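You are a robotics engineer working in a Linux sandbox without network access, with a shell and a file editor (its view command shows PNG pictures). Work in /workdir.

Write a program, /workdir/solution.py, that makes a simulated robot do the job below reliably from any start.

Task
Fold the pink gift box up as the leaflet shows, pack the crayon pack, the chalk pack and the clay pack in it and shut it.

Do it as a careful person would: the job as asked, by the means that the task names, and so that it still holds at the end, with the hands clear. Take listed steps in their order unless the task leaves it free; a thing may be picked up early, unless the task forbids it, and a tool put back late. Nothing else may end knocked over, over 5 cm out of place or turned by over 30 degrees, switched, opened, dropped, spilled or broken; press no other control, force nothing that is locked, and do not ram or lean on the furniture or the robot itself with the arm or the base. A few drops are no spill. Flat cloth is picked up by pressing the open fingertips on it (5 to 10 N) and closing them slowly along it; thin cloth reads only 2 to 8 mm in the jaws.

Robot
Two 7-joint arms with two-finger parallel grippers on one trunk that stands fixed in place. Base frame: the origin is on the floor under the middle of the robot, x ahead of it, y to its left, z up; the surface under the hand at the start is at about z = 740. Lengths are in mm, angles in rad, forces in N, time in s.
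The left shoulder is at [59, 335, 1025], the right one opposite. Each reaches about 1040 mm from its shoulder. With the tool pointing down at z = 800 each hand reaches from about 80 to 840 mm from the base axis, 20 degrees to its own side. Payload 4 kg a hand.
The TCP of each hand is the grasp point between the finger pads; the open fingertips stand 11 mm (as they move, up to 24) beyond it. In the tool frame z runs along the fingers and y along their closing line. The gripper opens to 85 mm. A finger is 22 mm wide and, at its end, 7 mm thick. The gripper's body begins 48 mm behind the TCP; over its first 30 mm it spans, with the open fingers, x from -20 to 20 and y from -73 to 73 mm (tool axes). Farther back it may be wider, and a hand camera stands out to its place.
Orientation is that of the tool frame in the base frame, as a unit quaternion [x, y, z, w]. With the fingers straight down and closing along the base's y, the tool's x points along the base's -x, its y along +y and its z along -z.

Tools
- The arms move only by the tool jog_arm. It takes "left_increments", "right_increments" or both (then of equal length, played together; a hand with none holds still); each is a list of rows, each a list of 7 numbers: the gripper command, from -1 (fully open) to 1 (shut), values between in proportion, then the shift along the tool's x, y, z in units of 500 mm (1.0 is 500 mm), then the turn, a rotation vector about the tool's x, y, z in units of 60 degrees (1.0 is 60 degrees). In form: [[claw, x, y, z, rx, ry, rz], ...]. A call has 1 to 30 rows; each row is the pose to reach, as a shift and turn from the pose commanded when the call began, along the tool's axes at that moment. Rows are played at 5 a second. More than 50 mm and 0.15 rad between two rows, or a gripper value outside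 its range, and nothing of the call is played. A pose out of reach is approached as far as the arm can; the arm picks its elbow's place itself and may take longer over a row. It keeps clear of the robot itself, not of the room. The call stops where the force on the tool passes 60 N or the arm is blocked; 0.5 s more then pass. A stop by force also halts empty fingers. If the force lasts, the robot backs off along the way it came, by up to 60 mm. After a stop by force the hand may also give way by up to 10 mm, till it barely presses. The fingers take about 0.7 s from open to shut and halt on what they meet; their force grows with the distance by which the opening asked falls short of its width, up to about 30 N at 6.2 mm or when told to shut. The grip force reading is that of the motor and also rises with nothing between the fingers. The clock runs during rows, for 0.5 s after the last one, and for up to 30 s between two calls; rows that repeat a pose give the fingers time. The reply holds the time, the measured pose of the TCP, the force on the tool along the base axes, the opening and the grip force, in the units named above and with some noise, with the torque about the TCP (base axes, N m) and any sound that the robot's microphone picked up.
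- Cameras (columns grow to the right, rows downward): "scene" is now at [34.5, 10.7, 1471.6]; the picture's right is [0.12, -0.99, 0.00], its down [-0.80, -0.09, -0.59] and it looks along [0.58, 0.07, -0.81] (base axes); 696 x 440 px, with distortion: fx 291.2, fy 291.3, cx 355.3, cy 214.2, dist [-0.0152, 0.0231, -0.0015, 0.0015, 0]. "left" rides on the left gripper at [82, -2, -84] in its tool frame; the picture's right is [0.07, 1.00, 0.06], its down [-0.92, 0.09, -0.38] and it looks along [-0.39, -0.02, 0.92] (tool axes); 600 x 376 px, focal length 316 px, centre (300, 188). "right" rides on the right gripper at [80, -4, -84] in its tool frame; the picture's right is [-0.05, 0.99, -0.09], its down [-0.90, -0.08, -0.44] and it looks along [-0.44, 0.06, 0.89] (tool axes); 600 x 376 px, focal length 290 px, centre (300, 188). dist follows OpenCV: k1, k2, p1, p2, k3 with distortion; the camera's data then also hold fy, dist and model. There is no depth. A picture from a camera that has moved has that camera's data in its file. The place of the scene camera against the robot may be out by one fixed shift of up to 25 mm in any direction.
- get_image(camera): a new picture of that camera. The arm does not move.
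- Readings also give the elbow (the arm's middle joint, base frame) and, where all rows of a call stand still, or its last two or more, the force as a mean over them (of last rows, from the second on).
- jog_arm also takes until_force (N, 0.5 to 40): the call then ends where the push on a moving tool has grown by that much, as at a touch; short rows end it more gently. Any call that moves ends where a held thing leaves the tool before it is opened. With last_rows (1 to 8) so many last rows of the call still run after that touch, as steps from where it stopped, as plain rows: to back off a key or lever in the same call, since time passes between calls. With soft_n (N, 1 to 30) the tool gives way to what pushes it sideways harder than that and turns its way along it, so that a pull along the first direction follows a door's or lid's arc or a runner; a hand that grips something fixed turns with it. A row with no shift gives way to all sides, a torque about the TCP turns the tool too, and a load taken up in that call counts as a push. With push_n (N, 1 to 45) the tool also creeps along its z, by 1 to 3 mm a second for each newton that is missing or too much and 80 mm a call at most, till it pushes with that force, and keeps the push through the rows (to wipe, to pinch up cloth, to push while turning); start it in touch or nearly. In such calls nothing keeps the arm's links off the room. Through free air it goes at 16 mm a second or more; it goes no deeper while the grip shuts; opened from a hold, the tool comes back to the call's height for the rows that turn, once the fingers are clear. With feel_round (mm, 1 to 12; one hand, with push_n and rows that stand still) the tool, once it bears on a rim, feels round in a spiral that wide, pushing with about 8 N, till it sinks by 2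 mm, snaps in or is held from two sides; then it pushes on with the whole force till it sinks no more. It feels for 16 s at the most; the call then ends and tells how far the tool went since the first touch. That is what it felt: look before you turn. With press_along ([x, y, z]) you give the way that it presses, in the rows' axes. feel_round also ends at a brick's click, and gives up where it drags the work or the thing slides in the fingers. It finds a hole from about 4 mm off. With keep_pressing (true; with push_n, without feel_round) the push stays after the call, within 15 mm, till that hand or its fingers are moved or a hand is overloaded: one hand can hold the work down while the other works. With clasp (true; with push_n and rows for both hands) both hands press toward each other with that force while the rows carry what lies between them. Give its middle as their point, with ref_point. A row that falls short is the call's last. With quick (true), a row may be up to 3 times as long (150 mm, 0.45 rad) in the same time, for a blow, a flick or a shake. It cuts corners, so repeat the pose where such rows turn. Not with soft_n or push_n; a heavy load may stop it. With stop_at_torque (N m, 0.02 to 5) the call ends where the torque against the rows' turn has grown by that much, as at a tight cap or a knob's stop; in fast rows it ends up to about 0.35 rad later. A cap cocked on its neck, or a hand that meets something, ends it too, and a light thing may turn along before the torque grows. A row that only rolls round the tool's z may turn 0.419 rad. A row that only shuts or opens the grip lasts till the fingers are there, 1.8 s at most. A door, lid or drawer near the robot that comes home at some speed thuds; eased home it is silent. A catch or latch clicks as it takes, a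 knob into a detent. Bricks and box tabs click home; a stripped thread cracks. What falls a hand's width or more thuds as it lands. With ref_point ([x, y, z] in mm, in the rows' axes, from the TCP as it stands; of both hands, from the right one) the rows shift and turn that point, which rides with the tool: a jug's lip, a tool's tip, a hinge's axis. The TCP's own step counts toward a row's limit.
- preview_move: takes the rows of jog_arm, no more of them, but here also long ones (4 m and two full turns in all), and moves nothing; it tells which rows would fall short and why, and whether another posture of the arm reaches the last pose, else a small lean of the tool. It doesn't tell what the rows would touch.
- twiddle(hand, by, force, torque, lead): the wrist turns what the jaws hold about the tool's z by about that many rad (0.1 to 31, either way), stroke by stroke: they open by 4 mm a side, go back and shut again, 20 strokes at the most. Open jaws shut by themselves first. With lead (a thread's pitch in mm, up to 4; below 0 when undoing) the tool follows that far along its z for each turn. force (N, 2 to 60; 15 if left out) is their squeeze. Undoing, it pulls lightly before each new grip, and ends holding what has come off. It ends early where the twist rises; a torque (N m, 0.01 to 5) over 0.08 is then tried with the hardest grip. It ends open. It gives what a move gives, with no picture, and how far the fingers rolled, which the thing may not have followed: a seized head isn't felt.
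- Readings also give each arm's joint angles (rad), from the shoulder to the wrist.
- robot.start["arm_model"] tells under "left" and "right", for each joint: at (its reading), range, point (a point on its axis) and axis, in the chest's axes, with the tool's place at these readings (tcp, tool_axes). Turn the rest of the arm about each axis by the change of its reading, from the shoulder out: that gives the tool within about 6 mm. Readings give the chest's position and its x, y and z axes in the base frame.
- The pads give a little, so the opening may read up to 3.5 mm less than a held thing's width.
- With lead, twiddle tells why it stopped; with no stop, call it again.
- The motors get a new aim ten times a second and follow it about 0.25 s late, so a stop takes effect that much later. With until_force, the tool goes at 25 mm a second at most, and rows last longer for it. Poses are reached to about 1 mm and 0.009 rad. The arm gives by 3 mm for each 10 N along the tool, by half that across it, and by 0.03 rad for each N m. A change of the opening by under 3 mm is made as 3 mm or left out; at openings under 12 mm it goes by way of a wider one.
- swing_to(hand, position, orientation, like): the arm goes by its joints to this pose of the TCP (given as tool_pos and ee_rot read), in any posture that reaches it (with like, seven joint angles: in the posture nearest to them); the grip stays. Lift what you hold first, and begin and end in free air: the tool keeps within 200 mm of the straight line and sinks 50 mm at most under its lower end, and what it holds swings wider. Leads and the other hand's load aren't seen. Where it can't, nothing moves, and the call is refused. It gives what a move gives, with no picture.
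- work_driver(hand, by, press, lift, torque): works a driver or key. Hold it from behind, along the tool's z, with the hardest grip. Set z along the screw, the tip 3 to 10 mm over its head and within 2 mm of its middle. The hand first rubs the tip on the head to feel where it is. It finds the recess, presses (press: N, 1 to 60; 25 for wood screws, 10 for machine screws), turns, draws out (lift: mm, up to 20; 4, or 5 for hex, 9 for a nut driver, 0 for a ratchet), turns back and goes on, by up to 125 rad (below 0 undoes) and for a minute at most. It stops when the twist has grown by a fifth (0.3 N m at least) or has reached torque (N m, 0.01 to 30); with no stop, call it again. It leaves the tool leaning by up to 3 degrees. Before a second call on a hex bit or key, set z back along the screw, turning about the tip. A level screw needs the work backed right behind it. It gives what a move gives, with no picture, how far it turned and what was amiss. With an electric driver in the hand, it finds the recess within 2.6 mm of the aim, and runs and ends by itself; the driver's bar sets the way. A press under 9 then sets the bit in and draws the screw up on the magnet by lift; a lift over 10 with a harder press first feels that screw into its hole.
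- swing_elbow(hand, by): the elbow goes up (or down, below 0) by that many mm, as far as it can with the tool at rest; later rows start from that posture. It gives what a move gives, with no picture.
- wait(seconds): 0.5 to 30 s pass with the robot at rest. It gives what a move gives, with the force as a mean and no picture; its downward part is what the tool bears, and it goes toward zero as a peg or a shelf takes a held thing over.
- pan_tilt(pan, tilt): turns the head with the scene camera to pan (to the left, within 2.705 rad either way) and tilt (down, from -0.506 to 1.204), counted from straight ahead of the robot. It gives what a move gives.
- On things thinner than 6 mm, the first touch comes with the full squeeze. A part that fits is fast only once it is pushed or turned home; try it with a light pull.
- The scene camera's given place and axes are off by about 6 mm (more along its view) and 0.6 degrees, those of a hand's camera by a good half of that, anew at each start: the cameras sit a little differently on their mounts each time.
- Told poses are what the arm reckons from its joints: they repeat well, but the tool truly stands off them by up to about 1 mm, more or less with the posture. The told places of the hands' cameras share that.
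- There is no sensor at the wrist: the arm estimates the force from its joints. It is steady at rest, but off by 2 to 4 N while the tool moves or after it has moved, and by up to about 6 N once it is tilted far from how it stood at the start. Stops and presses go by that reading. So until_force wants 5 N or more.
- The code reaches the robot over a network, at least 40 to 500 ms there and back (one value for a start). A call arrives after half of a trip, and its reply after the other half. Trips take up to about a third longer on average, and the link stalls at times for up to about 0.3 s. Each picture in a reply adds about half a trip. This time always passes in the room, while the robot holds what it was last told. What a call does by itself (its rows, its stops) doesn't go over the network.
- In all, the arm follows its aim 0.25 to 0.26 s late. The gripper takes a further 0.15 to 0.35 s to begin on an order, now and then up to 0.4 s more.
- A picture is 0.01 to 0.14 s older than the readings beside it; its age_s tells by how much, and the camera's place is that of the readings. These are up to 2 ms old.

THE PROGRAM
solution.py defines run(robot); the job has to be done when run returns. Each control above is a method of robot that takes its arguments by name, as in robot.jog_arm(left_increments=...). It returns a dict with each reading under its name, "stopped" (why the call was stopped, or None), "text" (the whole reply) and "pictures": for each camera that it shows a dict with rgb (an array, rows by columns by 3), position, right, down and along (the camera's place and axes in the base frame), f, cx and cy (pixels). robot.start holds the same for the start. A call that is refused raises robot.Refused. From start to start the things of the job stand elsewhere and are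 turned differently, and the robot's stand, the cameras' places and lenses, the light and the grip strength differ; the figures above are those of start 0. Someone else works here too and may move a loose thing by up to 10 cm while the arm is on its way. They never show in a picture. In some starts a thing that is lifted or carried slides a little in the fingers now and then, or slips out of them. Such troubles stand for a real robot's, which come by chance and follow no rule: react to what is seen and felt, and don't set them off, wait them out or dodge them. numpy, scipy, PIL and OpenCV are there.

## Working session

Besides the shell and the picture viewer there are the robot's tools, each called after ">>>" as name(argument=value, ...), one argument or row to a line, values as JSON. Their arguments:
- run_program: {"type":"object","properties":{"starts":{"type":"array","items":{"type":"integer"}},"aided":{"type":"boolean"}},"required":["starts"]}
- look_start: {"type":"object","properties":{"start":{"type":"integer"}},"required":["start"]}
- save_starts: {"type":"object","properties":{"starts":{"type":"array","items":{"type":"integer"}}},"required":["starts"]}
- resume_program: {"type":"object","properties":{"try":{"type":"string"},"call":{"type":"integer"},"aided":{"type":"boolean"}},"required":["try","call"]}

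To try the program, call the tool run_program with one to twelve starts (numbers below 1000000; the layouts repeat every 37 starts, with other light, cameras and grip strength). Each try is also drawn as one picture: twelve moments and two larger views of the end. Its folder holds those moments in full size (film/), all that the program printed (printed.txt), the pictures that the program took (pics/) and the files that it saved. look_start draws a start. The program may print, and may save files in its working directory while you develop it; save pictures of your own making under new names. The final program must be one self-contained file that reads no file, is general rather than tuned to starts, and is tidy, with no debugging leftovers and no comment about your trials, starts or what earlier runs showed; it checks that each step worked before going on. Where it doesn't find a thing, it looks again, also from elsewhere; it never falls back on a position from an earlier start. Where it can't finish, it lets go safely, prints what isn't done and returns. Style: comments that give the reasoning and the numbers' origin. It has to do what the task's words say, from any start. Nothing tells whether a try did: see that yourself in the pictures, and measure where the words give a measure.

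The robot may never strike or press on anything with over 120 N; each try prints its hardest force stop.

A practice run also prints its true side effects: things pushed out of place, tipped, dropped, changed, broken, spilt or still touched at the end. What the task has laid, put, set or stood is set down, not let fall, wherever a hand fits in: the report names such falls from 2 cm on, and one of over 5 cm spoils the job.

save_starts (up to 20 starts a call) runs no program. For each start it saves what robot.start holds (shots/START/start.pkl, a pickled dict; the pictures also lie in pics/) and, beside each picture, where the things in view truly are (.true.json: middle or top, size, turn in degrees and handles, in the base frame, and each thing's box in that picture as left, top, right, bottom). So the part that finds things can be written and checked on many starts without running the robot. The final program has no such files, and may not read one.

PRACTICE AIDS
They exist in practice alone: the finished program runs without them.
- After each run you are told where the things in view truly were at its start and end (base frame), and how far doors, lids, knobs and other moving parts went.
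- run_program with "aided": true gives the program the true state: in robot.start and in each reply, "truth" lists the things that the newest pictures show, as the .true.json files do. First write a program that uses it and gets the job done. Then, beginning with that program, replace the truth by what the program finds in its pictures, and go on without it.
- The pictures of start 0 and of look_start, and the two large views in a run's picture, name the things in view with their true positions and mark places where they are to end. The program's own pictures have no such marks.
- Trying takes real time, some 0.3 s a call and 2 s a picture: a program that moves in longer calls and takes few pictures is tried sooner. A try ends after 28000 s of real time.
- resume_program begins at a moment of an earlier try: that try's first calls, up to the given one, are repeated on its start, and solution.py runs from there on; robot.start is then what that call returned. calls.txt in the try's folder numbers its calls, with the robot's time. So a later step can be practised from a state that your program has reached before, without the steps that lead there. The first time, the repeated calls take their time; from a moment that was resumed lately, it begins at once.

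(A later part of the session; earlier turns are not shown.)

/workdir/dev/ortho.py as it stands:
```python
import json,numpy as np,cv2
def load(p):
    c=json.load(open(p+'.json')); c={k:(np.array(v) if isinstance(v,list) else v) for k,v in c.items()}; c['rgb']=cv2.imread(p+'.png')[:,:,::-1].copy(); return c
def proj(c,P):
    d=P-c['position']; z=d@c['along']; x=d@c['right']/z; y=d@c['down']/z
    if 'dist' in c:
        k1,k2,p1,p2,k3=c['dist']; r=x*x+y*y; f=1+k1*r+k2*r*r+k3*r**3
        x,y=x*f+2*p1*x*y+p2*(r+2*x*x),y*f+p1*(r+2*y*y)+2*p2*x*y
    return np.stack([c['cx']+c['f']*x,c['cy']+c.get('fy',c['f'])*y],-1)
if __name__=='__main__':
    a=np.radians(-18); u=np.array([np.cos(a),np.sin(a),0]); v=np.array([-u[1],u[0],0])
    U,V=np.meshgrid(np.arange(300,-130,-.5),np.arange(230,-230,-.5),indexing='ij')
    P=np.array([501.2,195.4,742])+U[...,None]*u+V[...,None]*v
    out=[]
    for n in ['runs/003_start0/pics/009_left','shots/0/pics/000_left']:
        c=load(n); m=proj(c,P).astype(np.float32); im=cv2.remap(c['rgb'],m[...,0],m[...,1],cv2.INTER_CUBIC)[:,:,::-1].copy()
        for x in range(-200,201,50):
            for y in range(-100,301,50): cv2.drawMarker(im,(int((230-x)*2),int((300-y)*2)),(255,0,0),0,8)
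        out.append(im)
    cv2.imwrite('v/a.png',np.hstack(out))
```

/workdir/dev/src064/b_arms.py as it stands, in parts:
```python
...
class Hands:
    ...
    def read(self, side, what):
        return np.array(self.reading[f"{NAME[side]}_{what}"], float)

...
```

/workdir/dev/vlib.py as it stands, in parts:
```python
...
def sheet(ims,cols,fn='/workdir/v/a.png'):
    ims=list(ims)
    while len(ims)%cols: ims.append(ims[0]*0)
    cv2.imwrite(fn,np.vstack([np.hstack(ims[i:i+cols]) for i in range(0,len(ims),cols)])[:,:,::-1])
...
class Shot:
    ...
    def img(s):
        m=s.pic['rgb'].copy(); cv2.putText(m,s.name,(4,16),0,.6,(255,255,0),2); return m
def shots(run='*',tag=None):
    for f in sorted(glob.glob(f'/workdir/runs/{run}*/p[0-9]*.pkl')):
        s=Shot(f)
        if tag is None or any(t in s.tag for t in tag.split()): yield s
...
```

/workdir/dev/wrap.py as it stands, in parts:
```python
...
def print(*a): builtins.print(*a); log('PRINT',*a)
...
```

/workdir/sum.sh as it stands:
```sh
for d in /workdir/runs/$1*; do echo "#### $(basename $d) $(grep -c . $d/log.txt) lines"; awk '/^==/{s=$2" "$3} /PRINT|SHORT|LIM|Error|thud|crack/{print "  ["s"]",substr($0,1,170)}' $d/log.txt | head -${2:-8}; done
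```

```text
truly, at the end (base frame, mm): pink gift box middle [479.0, 247.0, 732.0], turned -90.0 degrees; crayon pack middle [480.0, 289.0, 742.0], turned -179.0 degrees; pink gift box inside top [483.0, 247.0, 733.0], turned -90.0 degrees; chalk pack middle [481.0, 205.0, 744.0], turned 179.0 degrees; clay pack middle [480.0, 246.0, 743.0], turned 0.0 degrees; pink gift box left wall top middle [479.0, 337.0, 790.0], turned to 88.9 degrees (shut 90.0, open 0.0); pink gift box left lid wing middle [480.0, 327.0, 766.0], turned to 93.7 degrees (shut 90.0, open 0.0); pink gift box left outer wall middle [479.0, 340.0, 761.0], turned to 89.5 degrees (shut 90.0, open 0.0); pink gift box left inner wall middle [479.0, 333.0, 761.0], turned to 90.4 degrees (shut 90.0, open 0.0); pink gift box lid middle [480.0, 247.0, 787.0], turned to 91.3 degrees (shut 90.0, open 0.0); pink gift box front wall middle [422.0, 247.0, 760.0], turned to 89.3 degrees (shut 90.0, open 0.0); pink gift box tuck flap middle [425.0, 247.0, 760.0], turned to 88.3 degrees (shut 90.0, open 0.0); pink gift box back wall middle [535.0, 246.0, 761.0], turned to 91.0 degrees (shut 90.0, open 0.0); pink gift box right wall top middle [479.0, 156.0, 790.0], turned to 91.2 degrees (shut 90.0, open 0.0); pink gift box right lid wing middle [479.0, 166.0, 766.0], turned to 93.9 degrees (shut 90.0, open 0.0); pink gift box right inner wall middle [479.0, 160.0, 761.0], turned to 88.1 degrees (shut 90.0, open 0.0)
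truly, parts that move: pink gift box back wall turns from 90 (shut) to 0 (open) degrees: -0 at the start, -0 to 141.2 on the way, 91 at the end; pink gift box left back ear turns from 90 (shut) to 0 (open) degrees: 0 at the start, -29.1 to 156.1 on the way, 89.5 at the end; pink gift box left outer wall turns from 90 (shut) to 0 (open) degrees: -0 at the start, -0 to 90.5 on the way, 89.5 at the end; pink gift box lid turns from 90 (shut) to 0 (open) degrees: -0 at the start, -7 to 91.3 on the way, 91.3 at the end; pink gift box left lid wing turns from 90 (shut) to 0 (open) degrees: 0 at the start, 0 to 157.9 on the way, 93.7 at the end; pink gift box left wall top turns from 90 (shut) to 0 (open) degrees: 0 at the start, -0.6 to 97.9 on the way, 88.9 at the end; pink gift box front wall turns from 90 (shut) to 0 (open) degrees: 0 at the start, -6.8 to 139.6 on the way, 89.3 at the end; pink gift box right back ear turns from 90 (shut) to 0 (open) degrees: 0 at the start, -29.3 to 159.8 on the way, 89.5 at the end
The box is folded, packed and shut.

start 61: the program ran to its end; ended at 742 s after 278 calls; force stops 0; side effects: none; picture: runs/066_start61/film.png
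truly, at the start (base frame, mm): pink gift box middle [593.0, 250.0, 740.0], turned -116.0 degrees; crayon pack middle [558.0, -71.0, 753.0], turned 166.0 degrees; pink gift box inside top [596.0, 248.0, 741.0], turned -116.0 degrees; chalk pack middle [550.0, -160.0, 754.0], turned -2.0 degrees; clay pack middle [561.0, -240.0, 753.0], turned 54.0 degrees; pink gift box left front ear middle [568.0, 390.0, 740.0], turned to -0.0 degrees (shut 90.0, open 0.0); gift board middle [538.0, -160.0, 741.0], turned 178.0 degrees; pink gift box front wall middle [516.0, 288.0, 740.0], turned to 0.0 degrees (shut 90.0, open 0.0); pink gift box left outer wall middle [647.0, 360.0, 740.0], turned to -0.0 degrees (shut 90.0, open 0.0); pink gift box left wall top middle [661.0, 389.0, 740.0], turned to 0.0 degrees (shut 90.0, open 0.0); pink gift box left inner wall middle [675.0, 417.0, 740.0], turned to 0.0 degrees (shut 90.0, open 0.0); pink gift box left back ear middle [719.0, 316.0, 740.0], turned to 0.0 degrees (shut 90.0, open 0.0); pink gift box back wall middle [669.0, 212.0, 740.0], turned to -0.0 degrees (shut 90.0, open 0.0); pink gift box right front ear middle [466.0, 184.0, 740.0], turned to -0.0 degrees (shut 90.0, open 0.0); pink gift box right outer wall middle [538.0, 140.0, 740.0], turned to -0.0 degrees (shut 90.0, open 0.0); pink gift box right wall top middle [524.0, 111.0, 740.0], turned to 0.0 degrees (shut 90.0, open 0.0)
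truly, at the end (base frame, mm): pink gift box middle [553.0, 229.0, 740.0], turned -89.0 degrees; crayon pack middle [550.0, 273.0, 750.0], turned -178.0 degrees; pink gift box inside top [557.0, 230.0, 741.0], turned -89.0 degrees; chalk pack middle [553.0, 181.0, 751.0], turned 1.0 degrees; clay pack middle [552.0, 229.0, 751.0], turned -178.0 degrees; pink gift box left wall top middle [551.0, 320.0, 797.0], turned to 92.9 degrees (shut 90.0, open 0.0); pink gift box left lid wing middle [552.0, 310.0, 774.0], turned to 93.6 degrees (shut 90.0, open 0.0); pink gift box left outer wall middle [551.0, 323.0, 769.0], turned to 89.5 degrees (shut 90.0, open 0.0); pink gift box left inner wall middle [551.0, 316.0, 769.0], turned to 86.4 degrees (shut 90.0, open 0.0); pink gift box lid middle [554.0, 229.0, 795.0], turned to 91.5 degrees (shut 90.0, open 0.0); pink gift box front wall middle [496.0, 228.0, 768.0], turned to 89.5 degrees (shut 90.0, open 0.0); pink gift box tuck flap middle [499.0, 228.0, 767.0], turned to 88.0 degrees (shut 90.0, open 0.0); pink gift box back wall middle [609.0, 231.0, 769.0], turned to 90.9 degrees (shut 90.0, open 0.0); pink gift box right wall top middle [555.0, 139.0, 797.0], turned to 93.3 degrees (shut 90.0, open 0.0); pink gift box right lid wing middle [555.0, 148.0, 774.0], turned to 92.3 degrees (shut 90.0, open 0.0); pink gift box right inner wall middle [555.0, 143.0, 769.0], turned to 86.0 degrees (shut 90.0, open 0.0)
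truly, parts that move: pink gift box left front ear turns from 90 (shut) to 0 (open) degrees: -0 at the start, -6.7 to 165.9 on the way, 89.5 at the end; pink gift box front wall turns from 90 (shut) to 0 (open) degrees: 0 at the start, 0 to 139.5 on the way, 89.5 at the end; pink gift box left outer wall turns from 90 (shut) to 0 (open) degrees: -0 at the start, -0.1 to 90.7 on the way, 89.5 at the end; pink gift box left wall top turns from 90 (shut) to 0 (open) degrees: 0 at the start, -0.7 to 98 on the way, 92.9 at the end; pink gift box left inner wall turns from 90 (shut) to 0 (open) degrees: 0 at the start, 0 to 109.1 on the way, 86.4 at the end; pink gift box left back ear turns from 90 (shut) to 0 (open) degrees: 0 at the start, -27.4 to 158.4 on the way, 89.5 at the end; pink gift box back wall turns from 90 (shut) to 0 (open) degrees: -0 at the start, -0 to 147.4 on the way, 90.9 at the end; pink gift box right front ear turns from 90 (shut) to 0 (open) degrees: -0 at the start, -6.7 to 155.7 on the way, 89.5 at the end
The box is folded, packed and shut.

start 64: the program ran to its end; ended at 764 s after 270 calls; force stops 0; side effects: none; picture: runs/066_start64/film.png
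truly, at the start (base frame, mm): pink gift box middle [358.0, 154.0, 746.0], turned -105.0 degrees; crayon pack middle [558.0, -148.0, 759.0], turned -127.0 degrees; pink gift box inside top [362.0, 153.0, 747.0], turned -105.0 degrees; chalk pack middle [486.0, -147.0, 762.0], turned -116.0 degrees; clay pack middle [407.0, -161.0, 760.0], turned -125.0 degrees; pink gift box left back ear middle [469.0, 243.0, 746.0], turned to 0.0 degrees (shut 90.0, open 0.0); pink gift box left lid wing middle [549.0, 209.0, 746.0], turned to 0.0 degrees (shut 90.0, open 0.0); pink gift box left inner wall middle [407.0, 334.0, 746.0], turned to 0.0 degrees (shut 90.0, open 0.0); pink gift box left wall top middle [398.0, 303.0, 746.0], turned to 0.0 degrees (shut 90.0, open 0.0); pink gift box left outer wall middle [390.0, 272.0, 746.0], turned to -0.0 degrees (shut 90.0, open 0.0); pink gift box lid middle [521.0, 110.0, 746.0], turned to -0.0 degrees (shut 90.0, open 0.0); pink gift box back wall middle [440.0, 131.0, 746.0], turned to -0.0 degrees (shut 90.0, open 0.0); gift board middle [477.0, -151.0, 747.0], turned 92.0 degrees; red paint bottle middle [635.0, -310.0, 807.0], turned 62.0 degrees; pink gift box tuck flap middle [599.0, 89.0, 746.0], turned to -0.0 degrees (shut 90.0, open 0.0); pink gift box left front ear middle [307.0, 287.0, 746.0], turned to -0.0 degrees (shut 90.0, open 0.0)
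truly, at the end (base frame, mm): pink gift box middle [502.0, 166.0, 746.0], turned -92.0 degrees; crayon pack middle [505.0, 207.0, 756.0], turned 0.0 degrees; pink gift box inside top [506.0, 166.0, 747.0], turned -92.0 degrees; chalk pack middle [502.0, 122.0, 759.0], turned -3.0 degrees; clay pack middle [503.0, 165.0, 757.0], turned -2.0 degrees; pink gift box left wall top middle [505.0, 256.0, 804.0], turned to 90.7 degrees (shut 90.0, open 0.0); pink gift box left lid wing middle [505.0, 247.0, 780.0], turned to 92.8 degrees (shut 90.0, open 0.0); pink gift box left outer wall middle [505.0, 259.0, 775.0], turned to 89.5 degrees (shut 90.0, open 0.0); pink gift box left inner wall middle [505.0, 252.0, 775.0], turned to 88.5 degrees (shut 90.0, open 0.0); pink gift box lid middle [502.0, 166.0, 802.0], turned to 91.3 degrees (shut 90.0, open 0.0); pink gift box front wall middle [445.0, 168.0, 774.0], turned to 89.3 degrees (shut 90.0, open 0.0); pink gift box tuck flap middle [448.0, 168.0, 774.0], turned to 88.3 degrees (shut 90.0, open 0.0); pink gift box back wall middle [558.0, 164.0, 775.0], turned to 91.0 degrees (shut 90.0, open 0.0); pink gift box right wall top middle [499.0, 76.0, 804.0], turned to 93.5 degrees (shut 90.0, open 0.0); pink gift box right lid wing middle [500.0, 85.0, 780.0], turned to 92.7 degrees (shut 90.0, open 0.0); pink gift box right inner wall middle [499.0, 79.0, 775.0], turned to 85.8 degrees (shut 90.0, open 0.0)
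truly, parts that move: pink gift box left back ear turns from 90 (shut) to 0 (open) degrees: 0 at the start, -28 to 156.7 on the way, 89.5 at the end; pink gift box left lid wing turns from 90 (shut) to 0 (open) degrees: 0 at the start, 0 to 155.7 on the way, 92.8 at the end; pink gift box left inner wall turns from 90 (shut) to 0 (open) degrees: 0 at the start, 0 to 97.8 on the way, 88.5 at the end; pink gift box left wall top turns from 90 (shut) to 0 (open) degrees: 0 at the start, -0.6 to 97.9 on the way, 90.7 at the end; pink gift box left outer wall turns from 90 (shut) to 0 (open) degrees: -0 at the start, -0 to 90.5 on the way, 89.5 at the end; pink gift box lid turns from 90 (shut) to 0 (open) degrees: -0 at the start, -3.6 to 91.3 on the way, 91.3 at the end; pink gift box back wall turns from 90 (shut) to 0 (open) degrees: -0 at the start, -0 to 148.1 on the way, 91 at the end; pink gift box tuck flap turns from 90 (shut) to 0 (open) degrees: -0 at the start, -3.4 to 109 on the way, 88.3 at the end
The box is folded, packed and shut.

start 67: the program ran to its end; ended at 712 s after 270 calls; force stops 0; side effects: none; picture: runs/066_start67/film.png
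truly, at the start (base frame, mm): pink gift box middle [450.0, 192.0, 745.0], turned -92.0 degrees; crayon pack middle [746.0, -181.0, 758.0], turned 84.0 degrees; pink gift box inside top [454.0, 192.0, 746.0], turned -92.0 degrees; chalk pack middle [667.0, -203.0, 761.0], turned -95.0 degrees; clay pack middle [593.0, -215.0, 759.0], turned -42.0 degrees; orange paint bottle middle [447.0, -338.0, 806.0], turned -78.0 degrees; pink gift box back wall middle [536.0, 189.0, 745.0], turned to -0.0 degrees (shut 90.0, open 0.0); pink gift box lid middle [620.0, 185.0, 745.0], turned to -0.0 degrees (shut 90.0, open 0.0); pink gift box right back ear middle [530.0, 74.0, 745.0], turned to 0.0 degrees (shut 90.0, open 0.0); pink gift box left back ear middle [539.0, 303.0, 745.0], turned to 0.0 degrees (shut 90.0, open 0.0); pink gift box right outer wall middle [446.0, 69.0, 745.0], turned to -0.0 degrees (shut 90.0, open 0.0); pink gift box right lid wing middle [617.0, 82.0, 745.0], turned to 0.0 degrees (shut 90.0, open 0.0); pink gift box left outer wall middle [455.0, 314.0, 745.0], turned to -0.0 degrees (shut 90.0, open 0.0); pink gift box front wall middle [365.0, 195.0, 745.0], turned to 0.0 degrees (shut 90.0, open 0.0); pink gift box left lid wing middle [625.0, 288.0, 745.0], turned to 0.0 degrees (shut 90.0, open 0.0); pink gift box right wall top middle [444.0, 37.0, 745.0], turned to 0.0 degrees (shut 90.0, open 0.0)
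truly, at the end (base frame, mm): pink gift box middle [485.0, 149.0, 745.0], turned -90.0 degrees; crayon pack middle [485.0, 192.0, 755.0], turned -179.0 degrees; pink gift box inside top [489.0, 149.0, 746.0], turned -90.0 degrees; chalk pack middle [484.0, 106.0, 758.0], turned 1.0 degrees; clay pack middle [484.0, 148.0, 756.0], turned 0.0 degrees; pink gift box left wall top middle [485.0, 239.0, 803.0], turned to 90.8 degrees (shut 90.0, open 0.0); pink gift box left lid wing middle [486.0, 229.0, 779.0], turned to 95.3 degrees (shut 90.0, open 0.0); pink gift box left outer wall middle [485.0, 242.0, 774.0], turned to 89.5 degrees (shut 90.0, open 0.0); pink gift box left inner wall middle [485.0, 235.0, 774.0], turned to 88.5 degrees (shut 90.0, open 0.0); pink gift box lid middle [486.0, 149.0, 800.0], turned to 91.4 degrees (shut 90.0, open 0.0); pink gift box front wall middle [428.0, 149.0, 773.0], turned to 89.4 degrees (shut 90.0, open 0.0); pink gift box tuck flap middle [431.0, 149.0, 772.0], turned to 88.1 degrees (shut 90.0, open 0.0); pink gift box back wall middle [541.0, 149.0, 774.0], turned to 90.9 degrees (shut 90.0, open 0.0); pink gift box right wall top middle [484.0, 59.0, 802.0], turned to 92.7 degrees (shut 90.0, open 0.0); pink gift box right lid wing middle [485.0, 68.0, 779.0], turned to 92.1 degrees (shut 90.0, open 0.0); pink gift box right inner wall middle [484.0, 63.0, 774.0], turned to 86.6 degrees (shut 90.0, open 0.0)
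truly, parts that move: pink gift box back wall turns from 90 (shut) to 0 (open) degrees: -0 at the start, -0 to 141.3 on the way, 90.9 at the end; pink gift box lid turns from 90 (shut) to 0 (open) degrees: -0 at the start, -6.6 to 91.4 on the way, 91.4 at the end; pink gift box right back ear turns from 90 (shut) to 0 (open) degrees: 0 at the start, -28 to 158.7 on the way, 89.5 at the end; pink gift box left back ear turns from 90 (shut) to 0 (open) degrees: 0 at the start, -28.1 to 158.6 on the way, 89.5 at the end; pink gift box right outer wall turns from 90 (shut) to 0 (open) degrees: -0 at the start, -0 to 90.5 on the way, 89.5 at the end; pink gift box right lid wing turns from 90 (shut) to 0 (open) degrees: 0 at the start, 0 to 155.2 on the way, 92.1 at the end; pink gift box left outer wall turns from 90 (shut) to 0 (open) degrees: -0 at the start, -0 to 90.5 on the way, 89.5 at the end; pink gift box front wall turns from 90 (shut) to 0 (open) degrees: 0 at the start, -6.3 to 139.5 on the way, 89.4 at the end
The box is folded, packed and shut.

start 72: the program ran to its end; ended at 705 s after 270 calls; force stops 0; side effects: none; picture: runs/066_start72/film.png
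truly, at the start (base frame, mm): pink gift box middle [309.0, 127.0, 739.0], turned -80.0 degrees; crayon pack middle [458.0, -330.0, 753.0], turned -161.0 degrees; pink gift box inside top [313.0, 127.0, 741.0], turned -80.0 degrees; chalk pack middle [443.0, -250.0, 755.0], turned 110.0 degrees; clay pack middle [470.0, -160.0, 754.0], turned -11.0 degrees; pink gift box tuck flap middle [555.0, 172.0, 739.0], turned to -0.0 degrees (shut 90.0, open 0.0); pink gift box lid middle [476.0, 157.0, 739.0], turned to -0.0 degrees (shut 90.0, open 0.0); pink gift box right lid wing middle [495.0, 56.0, 739.0], turned to 0.0 degrees (shut 90.0, open 0.0); orange paint bottle middle [612.0, -387.0, 801.0], turned -95.0 degrees; pink gift box back wall middle [393.0, 142.0, 739.0], turned to -0.0 degrees (shut 90.0, open 0.0); pink gift box left lid wing middle [458.0, 259.0, 739.0], turned to 0.0 degrees (shut 90.0, open 0.0); pink gift box right back ear middle [412.0, 29.0, 739.0], turned to 0.0 degrees (shut 90.0, open 0.0); pink gift box left back ear middle [371.0, 255.0, 739.0], turned to 0.0 degrees (shut 90.0, open 0.0); pink gift box right outer wall middle [331.0, 6.0, 739.0], turned to -0.0 degrees (shut 90.0, open 0.0); pink gift box right wall top middle [337.0, -26.0, 739.0], turned to 0.0 degrees (shut 90.0, open 0.0); gift board middle [457.0, -232.0, 741.0], turned -4.0 degrees
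truly, at the end (base frame, mm): pink gift box middle [482.0, 159.0, 739.0], turned -92.0 degrees; crayon pack middle [485.0, 203.0, 750.0], turned 179.0 degrees; pink gift box inside top [486.0, 159.0, 741.0], turned -92.0 degrees; chalk pack middle [484.0, 113.0, 752.0], turned 177.0 degrees; clay pack middle [483.0, 156.0, 751.0], turned -2.0 degrees; pink gift box left wall top middle [485.0, 250.0, 797.0], turned to 90.7 degrees (shut 90.0, open 0.0); pink gift box left lid wing middle [485.0, 240.0, 774.0], turned to 92.8 degrees (shut 90.0, open 0.0); pink gift box left outer wall middle [485.0, 253.0, 769.0], turned to 89.5 degrees (shut 90.0, open 0.0); pink gift box left inner wall middle [485.0, 246.0, 769.0], turned to 88.6 degrees (shut 90.0, open 0.0); pink gift box lid middle [483.0, 159.0, 795.0], turned to 91.1 degrees (shut 90.0, open 0.0); pink gift box front wall middle [426.0, 161.0, 768.0], turned to 89.3 degrees (shut 90.0, open 0.0); pink gift box tuck flap middle [429.0, 161.0, 767.0], turned to 88.4 degrees (shut 90.0, open 0.0); pink gift box back wall middle [538.0, 158.0, 769.0], turned to 91.1 degrees (shut 90.0, open 0.0); pink gift box right wall top middle [480.0, 69.0, 797.0], turned to 93.3 degrees (shut 90.0, open 0.0); pink gift box right lid wing middle [481.0, 79.0, 774.0], turned to 94.1 degrees (shut 90.0, open 0.0); pink gift box right inner wall middle [480.0, 73.0, 769.0], turned to 86.0 degrees (shut 90.0, open 0.0)
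truly, parts that move: pink gift box tuck flap turns from 90 (shut) to 0 (open) degrees: -0 at the start, -0.1 to 109.3 on the way, 88.4 at the end; pink gift box lid turns from 90 (shut) to 0 (open) degrees: -0 at the start, -6.9 to 91.2 on the way, 91.1 at the end; pink gift box right lid wing turns from 90 (shut) to 0 (open) degrees: 0 at the start, 0 to 157.6 on the way, 94.1 at the end; pink gift box back wall turns from 90 (shut) to 0 (open) degrees: -0 at the start, -0 to 147.8 on the way, 91.1 at the end; pink gift box left lid wing turns from 90 (shut) to 0 (open) degrees: 0 at the start, 0 to 156.5 on the way, 92.8 at the end; pink gift box right back ear turns from 90 (shut) to 0 (open) degrees: 0 at the start, -27.7 to 160.4 on the way, 89.5 at the end; pink gift box left back ear turns from 90 (shut) to 0 (open) degrees: 0 at the start, -27.8 to 155.6 on the way, 89.5 at the end; pink gift box right outer wall turns from 90 (shut) to 0 (open) degrees: -0 at the start, -0 to 90.5 on the way, 89.5 at the end
The box is folded, packed and shut.

start 136: the program ran to its end; ended at 776 s after 324 calls; force stops 0; side effects: none; picture: runs/066_start136/film.png
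truly, at the start (base frame, mm): pink gift box middle [617.0, 274.0, 732.0], turned -89.0 degrees; crayon pack middle [867.0, -182.0, 745.0], turned -51.0 degrees; pink gift box inside top [621.0, 274.0, 733.0], turned -89.0 degrees; chalk pack middle [763.0, -197.0, 747.0], turned -99.0 degrees; clay pack middle [678.0, -230.0, 746.0], turned 173.0 degrees; red paint bottle middle [527.0, -223.0, 794.0], turned -18.0 degrees; pink gift box front wall middle [532.0, 272.0, 732.0], turned to 0.0 degrees (shut 90.0, open 0.0); pink gift box right front ear middle [536.0, 157.0, 732.0], turned to -0.0 degrees (shut 90.0, open 0.0); pink gift box left front ear middle [530.0, 387.0, 732.0], turned to -0.0 degrees (shut 90.0, open 0.0); pink gift box right outer wall middle [620.0, 151.0, 732.0], turned to -0.0 degrees (shut 90.0, open 0.0); pink gift box left outer wall middle [614.0, 396.0, 732.0], turned to -0.0 degrees (shut 90.0, open 0.0); pink gift box right wall top middle [621.0, 119.0, 732.0], turned to 0.0 degrees (shut 90.0, open 0.0); pink gift box right inner wall middle [621.0, 87.0, 732.0], turned to 0.0 degrees (shut 90.0, open 0.0); pink gift box left wall top middle [613.0, 429.0, 732.0], turned to 0.0 degrees (shut 90.0, open 0.0); pink gift box back wall middle [703.0, 276.0, 732.0], turned to -0.0 degrees (shut 90.0, open 0.0); pink gift box right back ear middle [704.0, 161.0, 732.0], turned to 0.0 degrees (shut 90.0, open 0.0)
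truly, at the end (base frame, mm): pink gift box middle [570.0, 175.0, 732.0], turned -95.0 degrees; crayon pack middle [575.0, 220.0, 742.0], turned -7.0 degrees; pink gift box inside top [574.0, 175.0, 733.0], turned -95.0 degrees; chalk pack middle [566.0, 131.0, 744.0], turned 173.0 degrees; clay pack middle [570.0, 173.0, 743.0], turned 174.0 degrees; pink gift box left wall top middle [579.0, 265.0, 790.0], turned to 89.9 degrees (shut 90.0, open 0.0); pink gift box left lid wing middle [578.0, 256.0, 766.0], turned to 92.7 degrees (shut 90.0, open 0.0); pink gift box left outer wall middle [579.0, 268.0, 761.0], turned to 89.5 degrees (shut 90.0, open 0.0); pink gift box left inner wall middle [578.0, 261.0, 761.0], turned to 89.4 degrees (shut 90.0, open 0.0); pink gift box lid middle [571.0, 175.0, 788.0], turned to 91.5 degrees (shut 90.0, open 0.0); pink gift box front wall middle [514.0, 180.0, 761.0], turned to 89.5 degrees (shut 90.0, open 0.0); pink gift box tuck flap middle [517.0, 180.0, 760.0], turned to 88.0 degrees (shut 90.0, open 0.0); pink gift box back wall middle [626.0, 170.0, 761.0], turned to 90.9 degrees (shut 90.0, open 0.0); pink gift box right wall top middle [562.0, 85.0, 790.0], turned to 92.6 degrees (shut 90.0, open 0.0); pink gift box right lid wing middle [564.0, 95.0, 766.0], turned to 92.9 degrees (shut 90.0, open 0.0); pink gift box right inner wall middle [562.0, 89.0, 761.0], turned to 86.6 degrees (shut 90.0, open 0.0)
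truly, parts that move: pink gift box front wall turns from 90 (shut) to 0 (open) degrees: 0 at the start, -0.3 to 139.3 on the way, 89.5 at the end; pink gift box right front ear turns from 90 (shut) to 0 (open) degrees: -0 at the start, -6.6 to 159.3 on the way, 89.5 at the end; pink gift box left front ear turns from 90 (shut) to 0 (open) degrees: -0 at the start, -6.6 to 159.1 on the way, 89.5 at the end; pink gift box right outer wall turns from 90 (shut) to 0 (open) degrees: -0 at the start, -0 to 90.5 on the way, 89.5 at the end; pink gift box left outer wall turns from 90 (shut) to 0 (open) degrees: -0 at the start, -0 to 90.5 on the way, 89.5 at the end; pink gift box right wall top turns from 90 (shut) to 0 (open) degrees: 0 at the start, 0 to 98.3 on the way, 92.6 at the end; pink gift box right inner wall turns from 90 (shut) to 0 (open) degrees: 0 at the start, 0 to 109.3 on the way, 86.6 at the end; pink gift box left wall top turns from 90 (shut) to 0 (open) degrees: 0 at the start, -0.6 to 98 on the way, 89.9 at the end
Trying again: the pictures of the flat box do not agree.
The box is folded, packed and shut.

start 71: the program ran to its end; ended at 707 s after 291 calls; force stops 0; side effects: none; picture: runs/066_start71/film.png
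truly, at the start (base frame, mm): pink gift box middle [588.0, 230.0, 735.0], turned -94.0 degrees; crayon pack middle [573.0, -135.0, 748.0], turned -110.0 degrees; pink gift box inside top [592.0, 230.0, 736.0], turned -94.0 degrees; chalk pack middle [649.0, -165.0, 751.0], turned 55.0 degrees; clay pack middle [695.0, -241.0, 748.0], turned 128.0 degrees; pink gift box front wall middle [503.0, 236.0, 735.0], turned to 0.0 degrees (shut 90.0, open 0.0); pink gift box right front ear middle [496.0, 121.0, 735.0], turned to -0.0 degrees (shut 90.0, open 0.0); pink gift box left front ear middle [511.0, 350.0, 735.0], turned to -0.0 degrees (shut 90.0, open 0.0); pink gift box right outer wall middle [579.0, 108.0, 735.0], turned to -0.0 degrees (shut 90.0, open 0.0); pink gift box left outer wall middle [596.0, 352.0, 735.0], turned to -0.0 degrees (shut 90.0, open 0.0); pink gift box back wall middle [673.0, 224.0, 735.0], turned to -0.0 degrees (shut 90.0, open 0.0); pink gift box right wall top middle [577.0, 76.0, 735.0], turned to 0.0 degrees (shut 90.0, open 0.0); pink gift box left wall top middle [598.0, 385.0, 735.0], turned to 0.0 degrees (shut 90.0, open 0.0); pink gift box right back ear middle [664.0, 110.0, 735.0], turned to 0.0 degrees (shut 90.0, open 0.0); pink gift box left back ear middle [679.0, 339.0, 735.0], turned to 0.0 degrees (shut 90.0, open 0.0); pink gift box right inner wall middle [575.0, 44.0, 735.0], turned to 0.0 degrees (shut 90.0, open 0.0)
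truly, at the end (base frame, mm): pink gift box middle [554.0, 186.0, 735.0], turned -99.0 degrees; crayon pack middle [559.0, 232.0, 746.0], turned -8.0 degrees; pink gift box inside top [558.0, 186.0, 736.0], turned -99.0 degrees; chalk pack middle [548.0, 145.0, 748.0], turned -8.0 degrees; clay pack middle [555.0, 189.0, 746.0], turned -8.0 degrees; pink gift box left wall top middle [568.0, 276.0, 793.0], turned to 88.7 degrees (shut 90.0, open 0.0); pink gift box left lid wing middle [567.0, 267.0, 770.0], turned to 91.3 degrees (shut 90.0, open 0.0); pink gift box left outer wall middle [569.0, 279.0, 764.0], turned to 89.5 degrees (shut 90.0, open 0.0); pink gift box left inner wall middle [567.0, 272.0, 765.0], turned to 90.6 degrees (shut 90.0, open 0.0); pink gift box lid middle [555.0, 186.0, 791.0], turned to 91.2 degrees (shut 90.0, open 0.0); pink gift box front wall middle [498.0, 195.0, 764.0], turned to 89.3 degrees (shut 90.0, open 0.0); pink gift box tuck flap middle [501.0, 195.0, 763.0], turned to 88.4 degrees (shut 90.0, open 0.0); pink gift box back wall middle [610.0, 178.0, 764.0], turned to 91.1 degrees (shut 90.0, open 0.0); pink gift box right wall top middle [541.0, 97.0, 793.0], turned to 91.0 degrees (shut 90.0, open 0.0); pink gift box right lid wing middle [542.0, 106.0, 770.0], turned to 92.4 degrees (shut 90.0, open 0.0); pink gift box right inner wall middle [541.0, 101.0, 764.0], turned to 88.3 degrees (shut 90.0, open 0.0)
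truly, parts that move: pink gift box front wall turns from 90 (shut) to 0 (open) degrees: 0 at the start, -0.2 to 139.2 on the way, 89.3 at the end; pink gift box right front ear turns from 90 (shut) to 0 (open) degrees: -0 at the start, -6.6 to 157.3 on the way, 89.5 at the end; pink gift box left front ear turns from 90 (shut) to 0 (open) degrees: -0 at the start, -6.6 to 163.7 on the way, 89.5 at the end; pink gift box right outer wall turns from 90 (shut) to 0 (open) degrees: -0 at the start, -0 to 90.5 on the way, 89.5 at the end; pink gift box left outer wall turns from 90 (shut) to 0 (open) degrees: -0 at the start, -0.4 to 90.6 on the way, 89.5 at the end; pink gift box back wall turns from 90 (shut) to 0 (open) degrees: -0 at the start, -0 to 140.7 on the way, 91.1 at the end; pink gift box right wall top turns from 90 (shut) to 0 (open) degrees: 0 at the start, 0 to 98.4 on the way, 91 at the end; pink gift box left wall top turns from 90 (shut) to 0 (open) degrees: 0 at the start, -0.6 to 97.9 on the way, 88.7 at the end
The box is folded, packed and shut.
```

```bash
cd /workdir; sh sum.sh 066 8 | grep -v "is folded" | cut -c1-200; sed -n '/== 11/,/== 12/p' runs/066_start130/log.txt | sed -e 's/put_pack_in[0-9]*\///' | cut -c1-190
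```

```text
#### 066_start130 454 lines
  [1 fold_front_wall]   SHORT right 108.4 0.004 [ 0.98  1.11 -0.84  0.8   0.88  1.44  0.  ]
  [1 fold_front_wall]   SHORT right 108.4 0.004 [ 0.98  1.11 -0.84  0.8   0.88  1.44  0.  ]
  [1 fold_front_wall]   SHORT right 108.3 0.004 [ 0.98  1.11 -0.84  0.8   0.88  1.44  0.  ]
  [1 fold_front_wall]   SHORT right 104.9 0.006 [ 0.89  1.36 -1.56  0.82  1.55  1.72 -0.13]
  [1 fold_front_wall]   SHORT right 109.6 0.006 [ 0.89  1.36 -1.56  0.82  1.55  1.72 -0.13]
  [1 fold_front_wall]   SHORT right 110.3 0.006 [ 0.89  1.36 -1.56  0.82  1.55  1.72 -0.13]
  [1 fold_front_wall]   SHORT right 110.9 0.006 [ 0.89  1.36 -1.56  0.82  1.55  1.72 -0.13]
  [1 fold_front_wall]   SHORT right 110.9 0.006 [ 0.89  1.36 -1.56  0.82  1.55  1.72 -0.13]
#### 066_start136 373 lines
  [0 lay_out] PRINT Trying again: the pictures of the flat box do not agree.
#### 066_start45 318 lines
#### 066_start48 331 lines
#### 066_start58 321 lines
#### 066_start59 329 lines
#### 066_start61 330 lines
  [13 draw_packs_together] 217 562s draw_packs_623 |r 10,-30,80 w0.0 LIMr[4] 
  [13 draw_packs_together]   SHORT right 15.2 0.086 [ 0.88  1.4  -0.83  0.04  0.96  1.71  2.29]
  [13 draw_packs_together] 218 563s draw_packs_623 |r 8,-39,80 w0.0 LIMr[4] 
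  [13 draw_packs_together]   SHORT right 7.2 0.046 [ 0.89  1.41 -0.81  0.03  0.98  1.74  2.3 ]
  [13 draw_packs_together] 219 564s draw_packs_623 |r 8,-42,79 w0.0 LIMr[4] 
  [13 draw_packs_together] 222 569s draw_packs_626 chal-1,-48,16y-1t7 |r 10,-32,26 F0,2,6 w0.0 LIMr[4] 
  [13 draw_packs_together] 223 570s draw_packs_627 chal-1,-49,13y-1t0 |r 7,-33,59 w0.0 LIMr[4] 
  [13 draw_packs_together]   SHORT right 20.2 0.045 [ 0.9   1.44 -0.84  0.02  1.01  1.71  2.29]
#### 066_start64 318 lines
#### 066_start67 318 lines
#### 066_start71 339 lines
#### 066_start72 318 lines
#### 066_start88 311 lines
== 11 put_pack_in -1 call 227
228 554s leave_box444 |r 0,-229,110 w85.1 
229 556s look_for_pa455/swing |r 137,-226,174 w85.1 
230 556s bring_pack508/look_for_pa457 get_image:right
  PLAN chalk [ 134. -225.   23.] [-87.  -6.   0.] 37.6
231 558s bring_pack524 |r 133,-225,123 w80.3 
232 558s bring_pack527/still_there513 get_image:right
233 560s bring_pack538/press |r 138,-238,43 w0.0 
234 562s bring_pack538/press |r 138,-239,28 w0.0 
235 562s bring_pack538/press |r 138,-238,28 F-1,1,5 w0.0 
236 563s bring_pack538/press |r 138,-238,28 F-1,1,7 w0.0 
237 564s bring_pack538/press |r 138,-238,28 F-2,0,8 w0.0 
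238 566s bring_pack553 |r 134,-225,124 w80.6 
239 566s bring_pack554/still_there513 get_image:right
240 567s bring_pack557 |r 138,-228,42 w54.7 
241 569s bring_pack558 |r 138,-228,15 w54.7 
242 570s bring_pack561 |r 137,-227,15 w40.0 
243 572s bring_pack561 chal136,-227,15y-86t0 |r 137,-228,15 w39.0 
244 577s bring_pack565 chal1,-28,86y0t0 |r 4,-27,85 w39.0 
245 578s put_pack_in606 chal0,-28,80y0t3 |r 3,-27,79 w39.0 LIMr[4] 
  SHORT right 63.4 0.096 [ 1.07  1.43 -1.52  0.05  1.63  1.7   2.04]
246 579s put_pack_in606 chal0,-30,78y0t3 |r 3,-29,77 w39.0 LIMr[4] 
  SHORT right 61.7 0.089 [ 1.08  1.43 -1.57  0.04  1.68  1.71  2.04]
247 580s put_pack_in606 chal-1,-31,74y-1t4 |r 2,-30,73 w39.0 LIMr[4] 
  SHORT right 57.9 0.08 [ 1.08  1.44 -1.56  0.04  1.68  1.71  2.03]
248 582s put_pack_in606 chal-1,-32,61y-1t4 |r 2,-31,60 w39.0 LIMr[4] 
  SHORT right 45.3 0.07 [ 1.08  1.46 -1.58  0.03  1.71  1.7   2.03]
249 583s put_pack_in607 chal-1,-34,13y0t0 |r 1,-32,49 w45.4 LIMr[4] 
  SHORT right 7.4 0.059 [ 1.09  1.47 -1.57  0.02  1.71  1.69  2.03]
250 584s put_pack_in607 |r 1,-33,45 w45.4 LIMr[4] 
  SHORT right 10.1 0.053 [ 1.09  1.48 -1.57  0.03  1.7   1.69  2.02]
251 585s push_pack_a574 |r 0,-23,43 w0.0 LIMr[4] 
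  SHORT right 30.8 0.061 [ 1.09  1.48 -1.57  0.02  1.7   1.67  2.04]
252 587s push_pack_a574 |r 1,-16,44 w0.0 LIMr[4] 
  SHORT right 23.4 0.035 [ 1.09  1.48 -1.57  0.02  1.69  1.65  2.03]
253 588s push_pack_a574 |r 1,-12,44 w0.0 LIMr[4] 
  SHORT right 19.9 0.024 [ 1.09  1.48 -1.57  0.02  1.68  1.64  2.03]
254 589s push_pack_a575 |r 1,-7,31 w0.0 LIMr[4] 
  SHORT right 16.8 0.015 [ 1.09  1.49 -1.57  0.03  1.68  1.61  2.02]
255 590s push_pack_a575 |r 2,-5,28 w0.0 LIMr[4] 
  SHORT right 19.7 0.014 [ 1.09  1.5  -1.57  0.02  1.68  1.6   2.03]
256 591s push_pack_a575 |r 2,-2,20 w0.0 LIMr[4] 
  SHORT right 27.2 0.011 [ 1.09  1.51 -1.57  0.03  1.67  1.58  2.02]
257 594s push_pack_a575 chal-0,-56,13y-1t0 |r 5,-19,41 w0.0 
258 595s check_packs580 |r 0,-10,110 w85.1 
259 595s check_packs581 get_image:right
== 12 put_pack_in 0 call 259
```

```bash
cd /workdir && sed -n '/== 1 /,/== 2 /p' runs/066_start130/log.txt | sed -e 's/fold_front_[0-9]*\///' | cut -c1-150 | head -50
```

```text
== 1 fold_front_wall call 61
62 118s raise_blank262/approach |r -96,-26,123 w60.2 the right wrist leant on something, up to 4 N
63 119s raise_blank263 |r -96,-26,123 w60.2 
  SHORT right 108.4 0.004 [ 0.98  1.11 -0.84  0.8   0.88  1.44  0.  ]
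64 120s raise_blank263 |r -96,-26,123 w60.2 
  SHORT right 108.4 0.004 [ 0.98  1.11 -0.84  0.8   0.88  1.44  0.  ]
65 121s raise_blank263 |r -96,-26,122 w60.2 
  SHORT right 108.3 0.004 [ 0.98  1.11 -0.84  0.8   0.88  1.44  0.  ]
66 124s raise_blank264 |r -96,-26,111 w60.2 
  SHORT right 104.9 0.006 [ 0.89  1.36 -1.56  0.82  1.55  1.72 -0.13]
67 124s raise_blank264 |r -96,-26,111 w60.2 
  SHORT right 109.6 0.006 [ 0.89  1.36 -1.56  0.82  1.55  1.72 -0.13]
68 125s raise_blank264 |r -96,-26,111 w60.2 
  SHORT right 110.3 0.006 [ 0.89  1.36 -1.56  0.82  1.55  1.72 -0.13]
69 126s raise_blank264 |r -96,-26,111 w60.2 
  SHORT right 110.9 0.006 [ 0.89  1.36 -1.56  0.82  1.55  1.72 -0.13]
70 127s raise_blank264 |r -96,-26,111 w60.2 
  SHORT right 110.9 0.006 [ 0.89  1.36 -1.56  0.82  1.55  1.72 -0.13]
71 128s raise_blank264 |r -96,-26,111 w60.2 
  SHORT right 110.9 0.006 [ 0.89  1.36 -1.56  0.82  1.55  1.72 -0.13]
72 128s raise_blank264 |r -96,-26,111 w60.2 
  SHORT right 110.9 0.006 [ 0.89  1.36 -1.56  0.82  1.55  1.72 -0.13]
73 129s raise_blank264 |r -96,-26,111 w60.2 
  SHORT right 110.9 0.006 [ 0.89  1.36 -1.56  0.82  1.55  1.72 -0.13]
74 130s raise_blank264 |r -78,-24,8 F-3,-1,11 w61.4 
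75 134s raise_blank265 |r -38,-25,110 w60.2 
76 139s raise_blank266 |r -71,-25,13 w60.5 
77 144s raise_blank268 |r 65,-11,152 w60.2 
78 147s raise_blank270 |r 37,-25,143 w0.0 
PRINT Trying again: the front wall did not come up.
79 147s clear_hands839 get_image:scene
80 149s clear_hands691/let_go |r 29,-74,194 w24.0 
81 150s clear_hands839/clear_hands693 |r 29,-74,193 w24.0 
82 152s clear_hands691/let_go box5,1,0 y-1 t0 |l 111,19,67 w24.0 
83 154s clear_hands839/clear_hands693 |l 110,19,178 w24.0 
84 154s clear_hands839 get_image:scene
85 159s approach |l 26,191,199 w0.0 
86 163s look136/approach |r 25,-189,200 w0.0 
87 163s look841/look137 get_image:right
  LOOK moved 6.8,2.0,-0.7 err 1.8,1.4,-0.0
88 169s by_back_wal83/approach box-2,-1,0 y0 t0 |l 91,-9,70 w0.0 
89 170s press |l 90,-11,21 w0.0 
90 172s press |l 90,-10,7 F-6,1,18 w0.0 
91 173s press |l 90,-11,7 F-7,1,25 w0.0 
92 174s press |l 90,-11,7 F-8,2,29 w0.0 
93 175s look136/approach |r 25,-189,201 w0.0 
94 175s look841/look137 get_image:right
  LOOK moved -0.1,0.1,0.1 err 1.8,1.4,-0.1
95 180s raise_blank262/approach |r -94,-27,125 w60.5 
96 182s raise_blank263 |r -91,-27,16 w60.5 
```

```bash
cd /workdir && export OMP_NUM_THREADS=1 && sed -n '60,66p;94,96p' runs/066_start130/calls.txt | cut -c1-260; ls runs/066_start130/film | head -14 | tr '\n' ' '; echo; for d in runs/059* runs/061* runs/065* runs/066*; do awk -v d=$(basename $d) '/^==/{s=$2" "$3} /leant/{print d,"["s"]",$3,substr($0,index($0,"the "))} /SHORT/{n[s]++; if($3>m[s])m[s]=$3} END{for(k in n)print d,k,"SHORT x"n[k],m[k]}' $d/log.txt; done | cut -c1-170; cat > /tmp/a.py <<'EOF'
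exec(open('/workdir/dev/vlib.py').read())
ims=[]
for s in shots('066_start130'):
    n=int(s.name[-3:])
    if 55<n<125:
        print(n,s.tag[:3],np.round(s.last['left_joint angles'],2),np.round(s.last['left_elbow']),np.round(s.last['right_joint angles'],2),np.round(s.last['right_elbow']))
        if n==79: ims.append(s.img())
sheet(ims,1)
EOF
python3 /tmp/a.py
```

```text
60 111.8 s jog_arm
61 111.9 s get_image
62 118.1 s jog_arm
63 119.1 s jog_arm
64 119.9 s jog_arm
65 120.7 s jog_arm
66 123.7 s jog_arm
94 175.0 s get_image
95 180.4 s jog_arm
96 181.8 s jog_arm
00_0s.png 01_47s.png 02_75s.png 03_112s.png 04_154s.png 05_192s.png 06_291s.png 07_380s.png 08_525s.png 09_720s.png 10_805s.png 11_811s.png 
061_start18 15 fold_tuck SHORT x2 1.2
066_start130 [1 fold_front_wall] raise_blank262/approach the right wrist leant on something, up to 4 N
066_start130 1 fold_front_wall SHORT x11 110.9
066_start130 13 draw_packs_together SHORT x20 47.8
066_start130 11 put_pack_in SHORT x12 63.4
066_start61 13 draw_packs_together SHORT x4 20.2
61 ['look', 'look', 'hold'] [-0.16  0.97  0.09  1.45 -0.48  1.17 -1.11] [ 402.  391. 1263.] [ 0.27  0.83 -0.8   1.22  0.19  1.14  2.21] [ 358. -255. 1312.]
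79 ['clear_hands'] [-0.16  0.97  0.09  1.45 -0.48  1.17 -1.11] [ 402.  391. 1262.] [ 0.22  1.54 -1.77  1.5   1.81  1.01 -0.15] [ 473. -249. 1042.]
84 ['clear_hands'] [-0.2   0.77  0.1   1.22 -0.41  1.57 -1.25] [ 346.  394. 1327.] [ 0.13  1.47 -1.84  1.61  1.73  1.09 -0.17] [ 476. -288. 1073.]
87 ['look', 'look'] [-0.25  0.68  0.59  1.36 -0.46  1.61 -2.29] [ 317.  401. 1350.] [ 0.2   1.42 -2.01  1.2   1.34  1.71  1.6 ] [ 470. -262. 1094.]
94 ['look', 'look', 'hold'] [-0.16  0.98  0.08  1.42 -0.46  1.19 -1.13] [ 405.  393. 1258.] [ 0.2   1.42 -2.01  1.18  1.34  1.71  1.61] [ 469. -261. 1095.]
115 ['look', 'look', 'check'] [-0.59  0.85  0.08  1.78 -0.53  0.87 -0.48] [ 320.  511. 1302.] [ 0.18  1.4  -1.96  1.18  1.3   1.68  1.62] [ 469. -268. 1104.]
122 ['look', 'look', 'check'] [-0.59  0.85  0.09  1.77 -0.52  0.88 -0.49] [ 322.  510. 1301.] [ 0.18  1.39 -1.95  1.18  1.29  1.66  1.63] [ 469. -271. 1107.]
```

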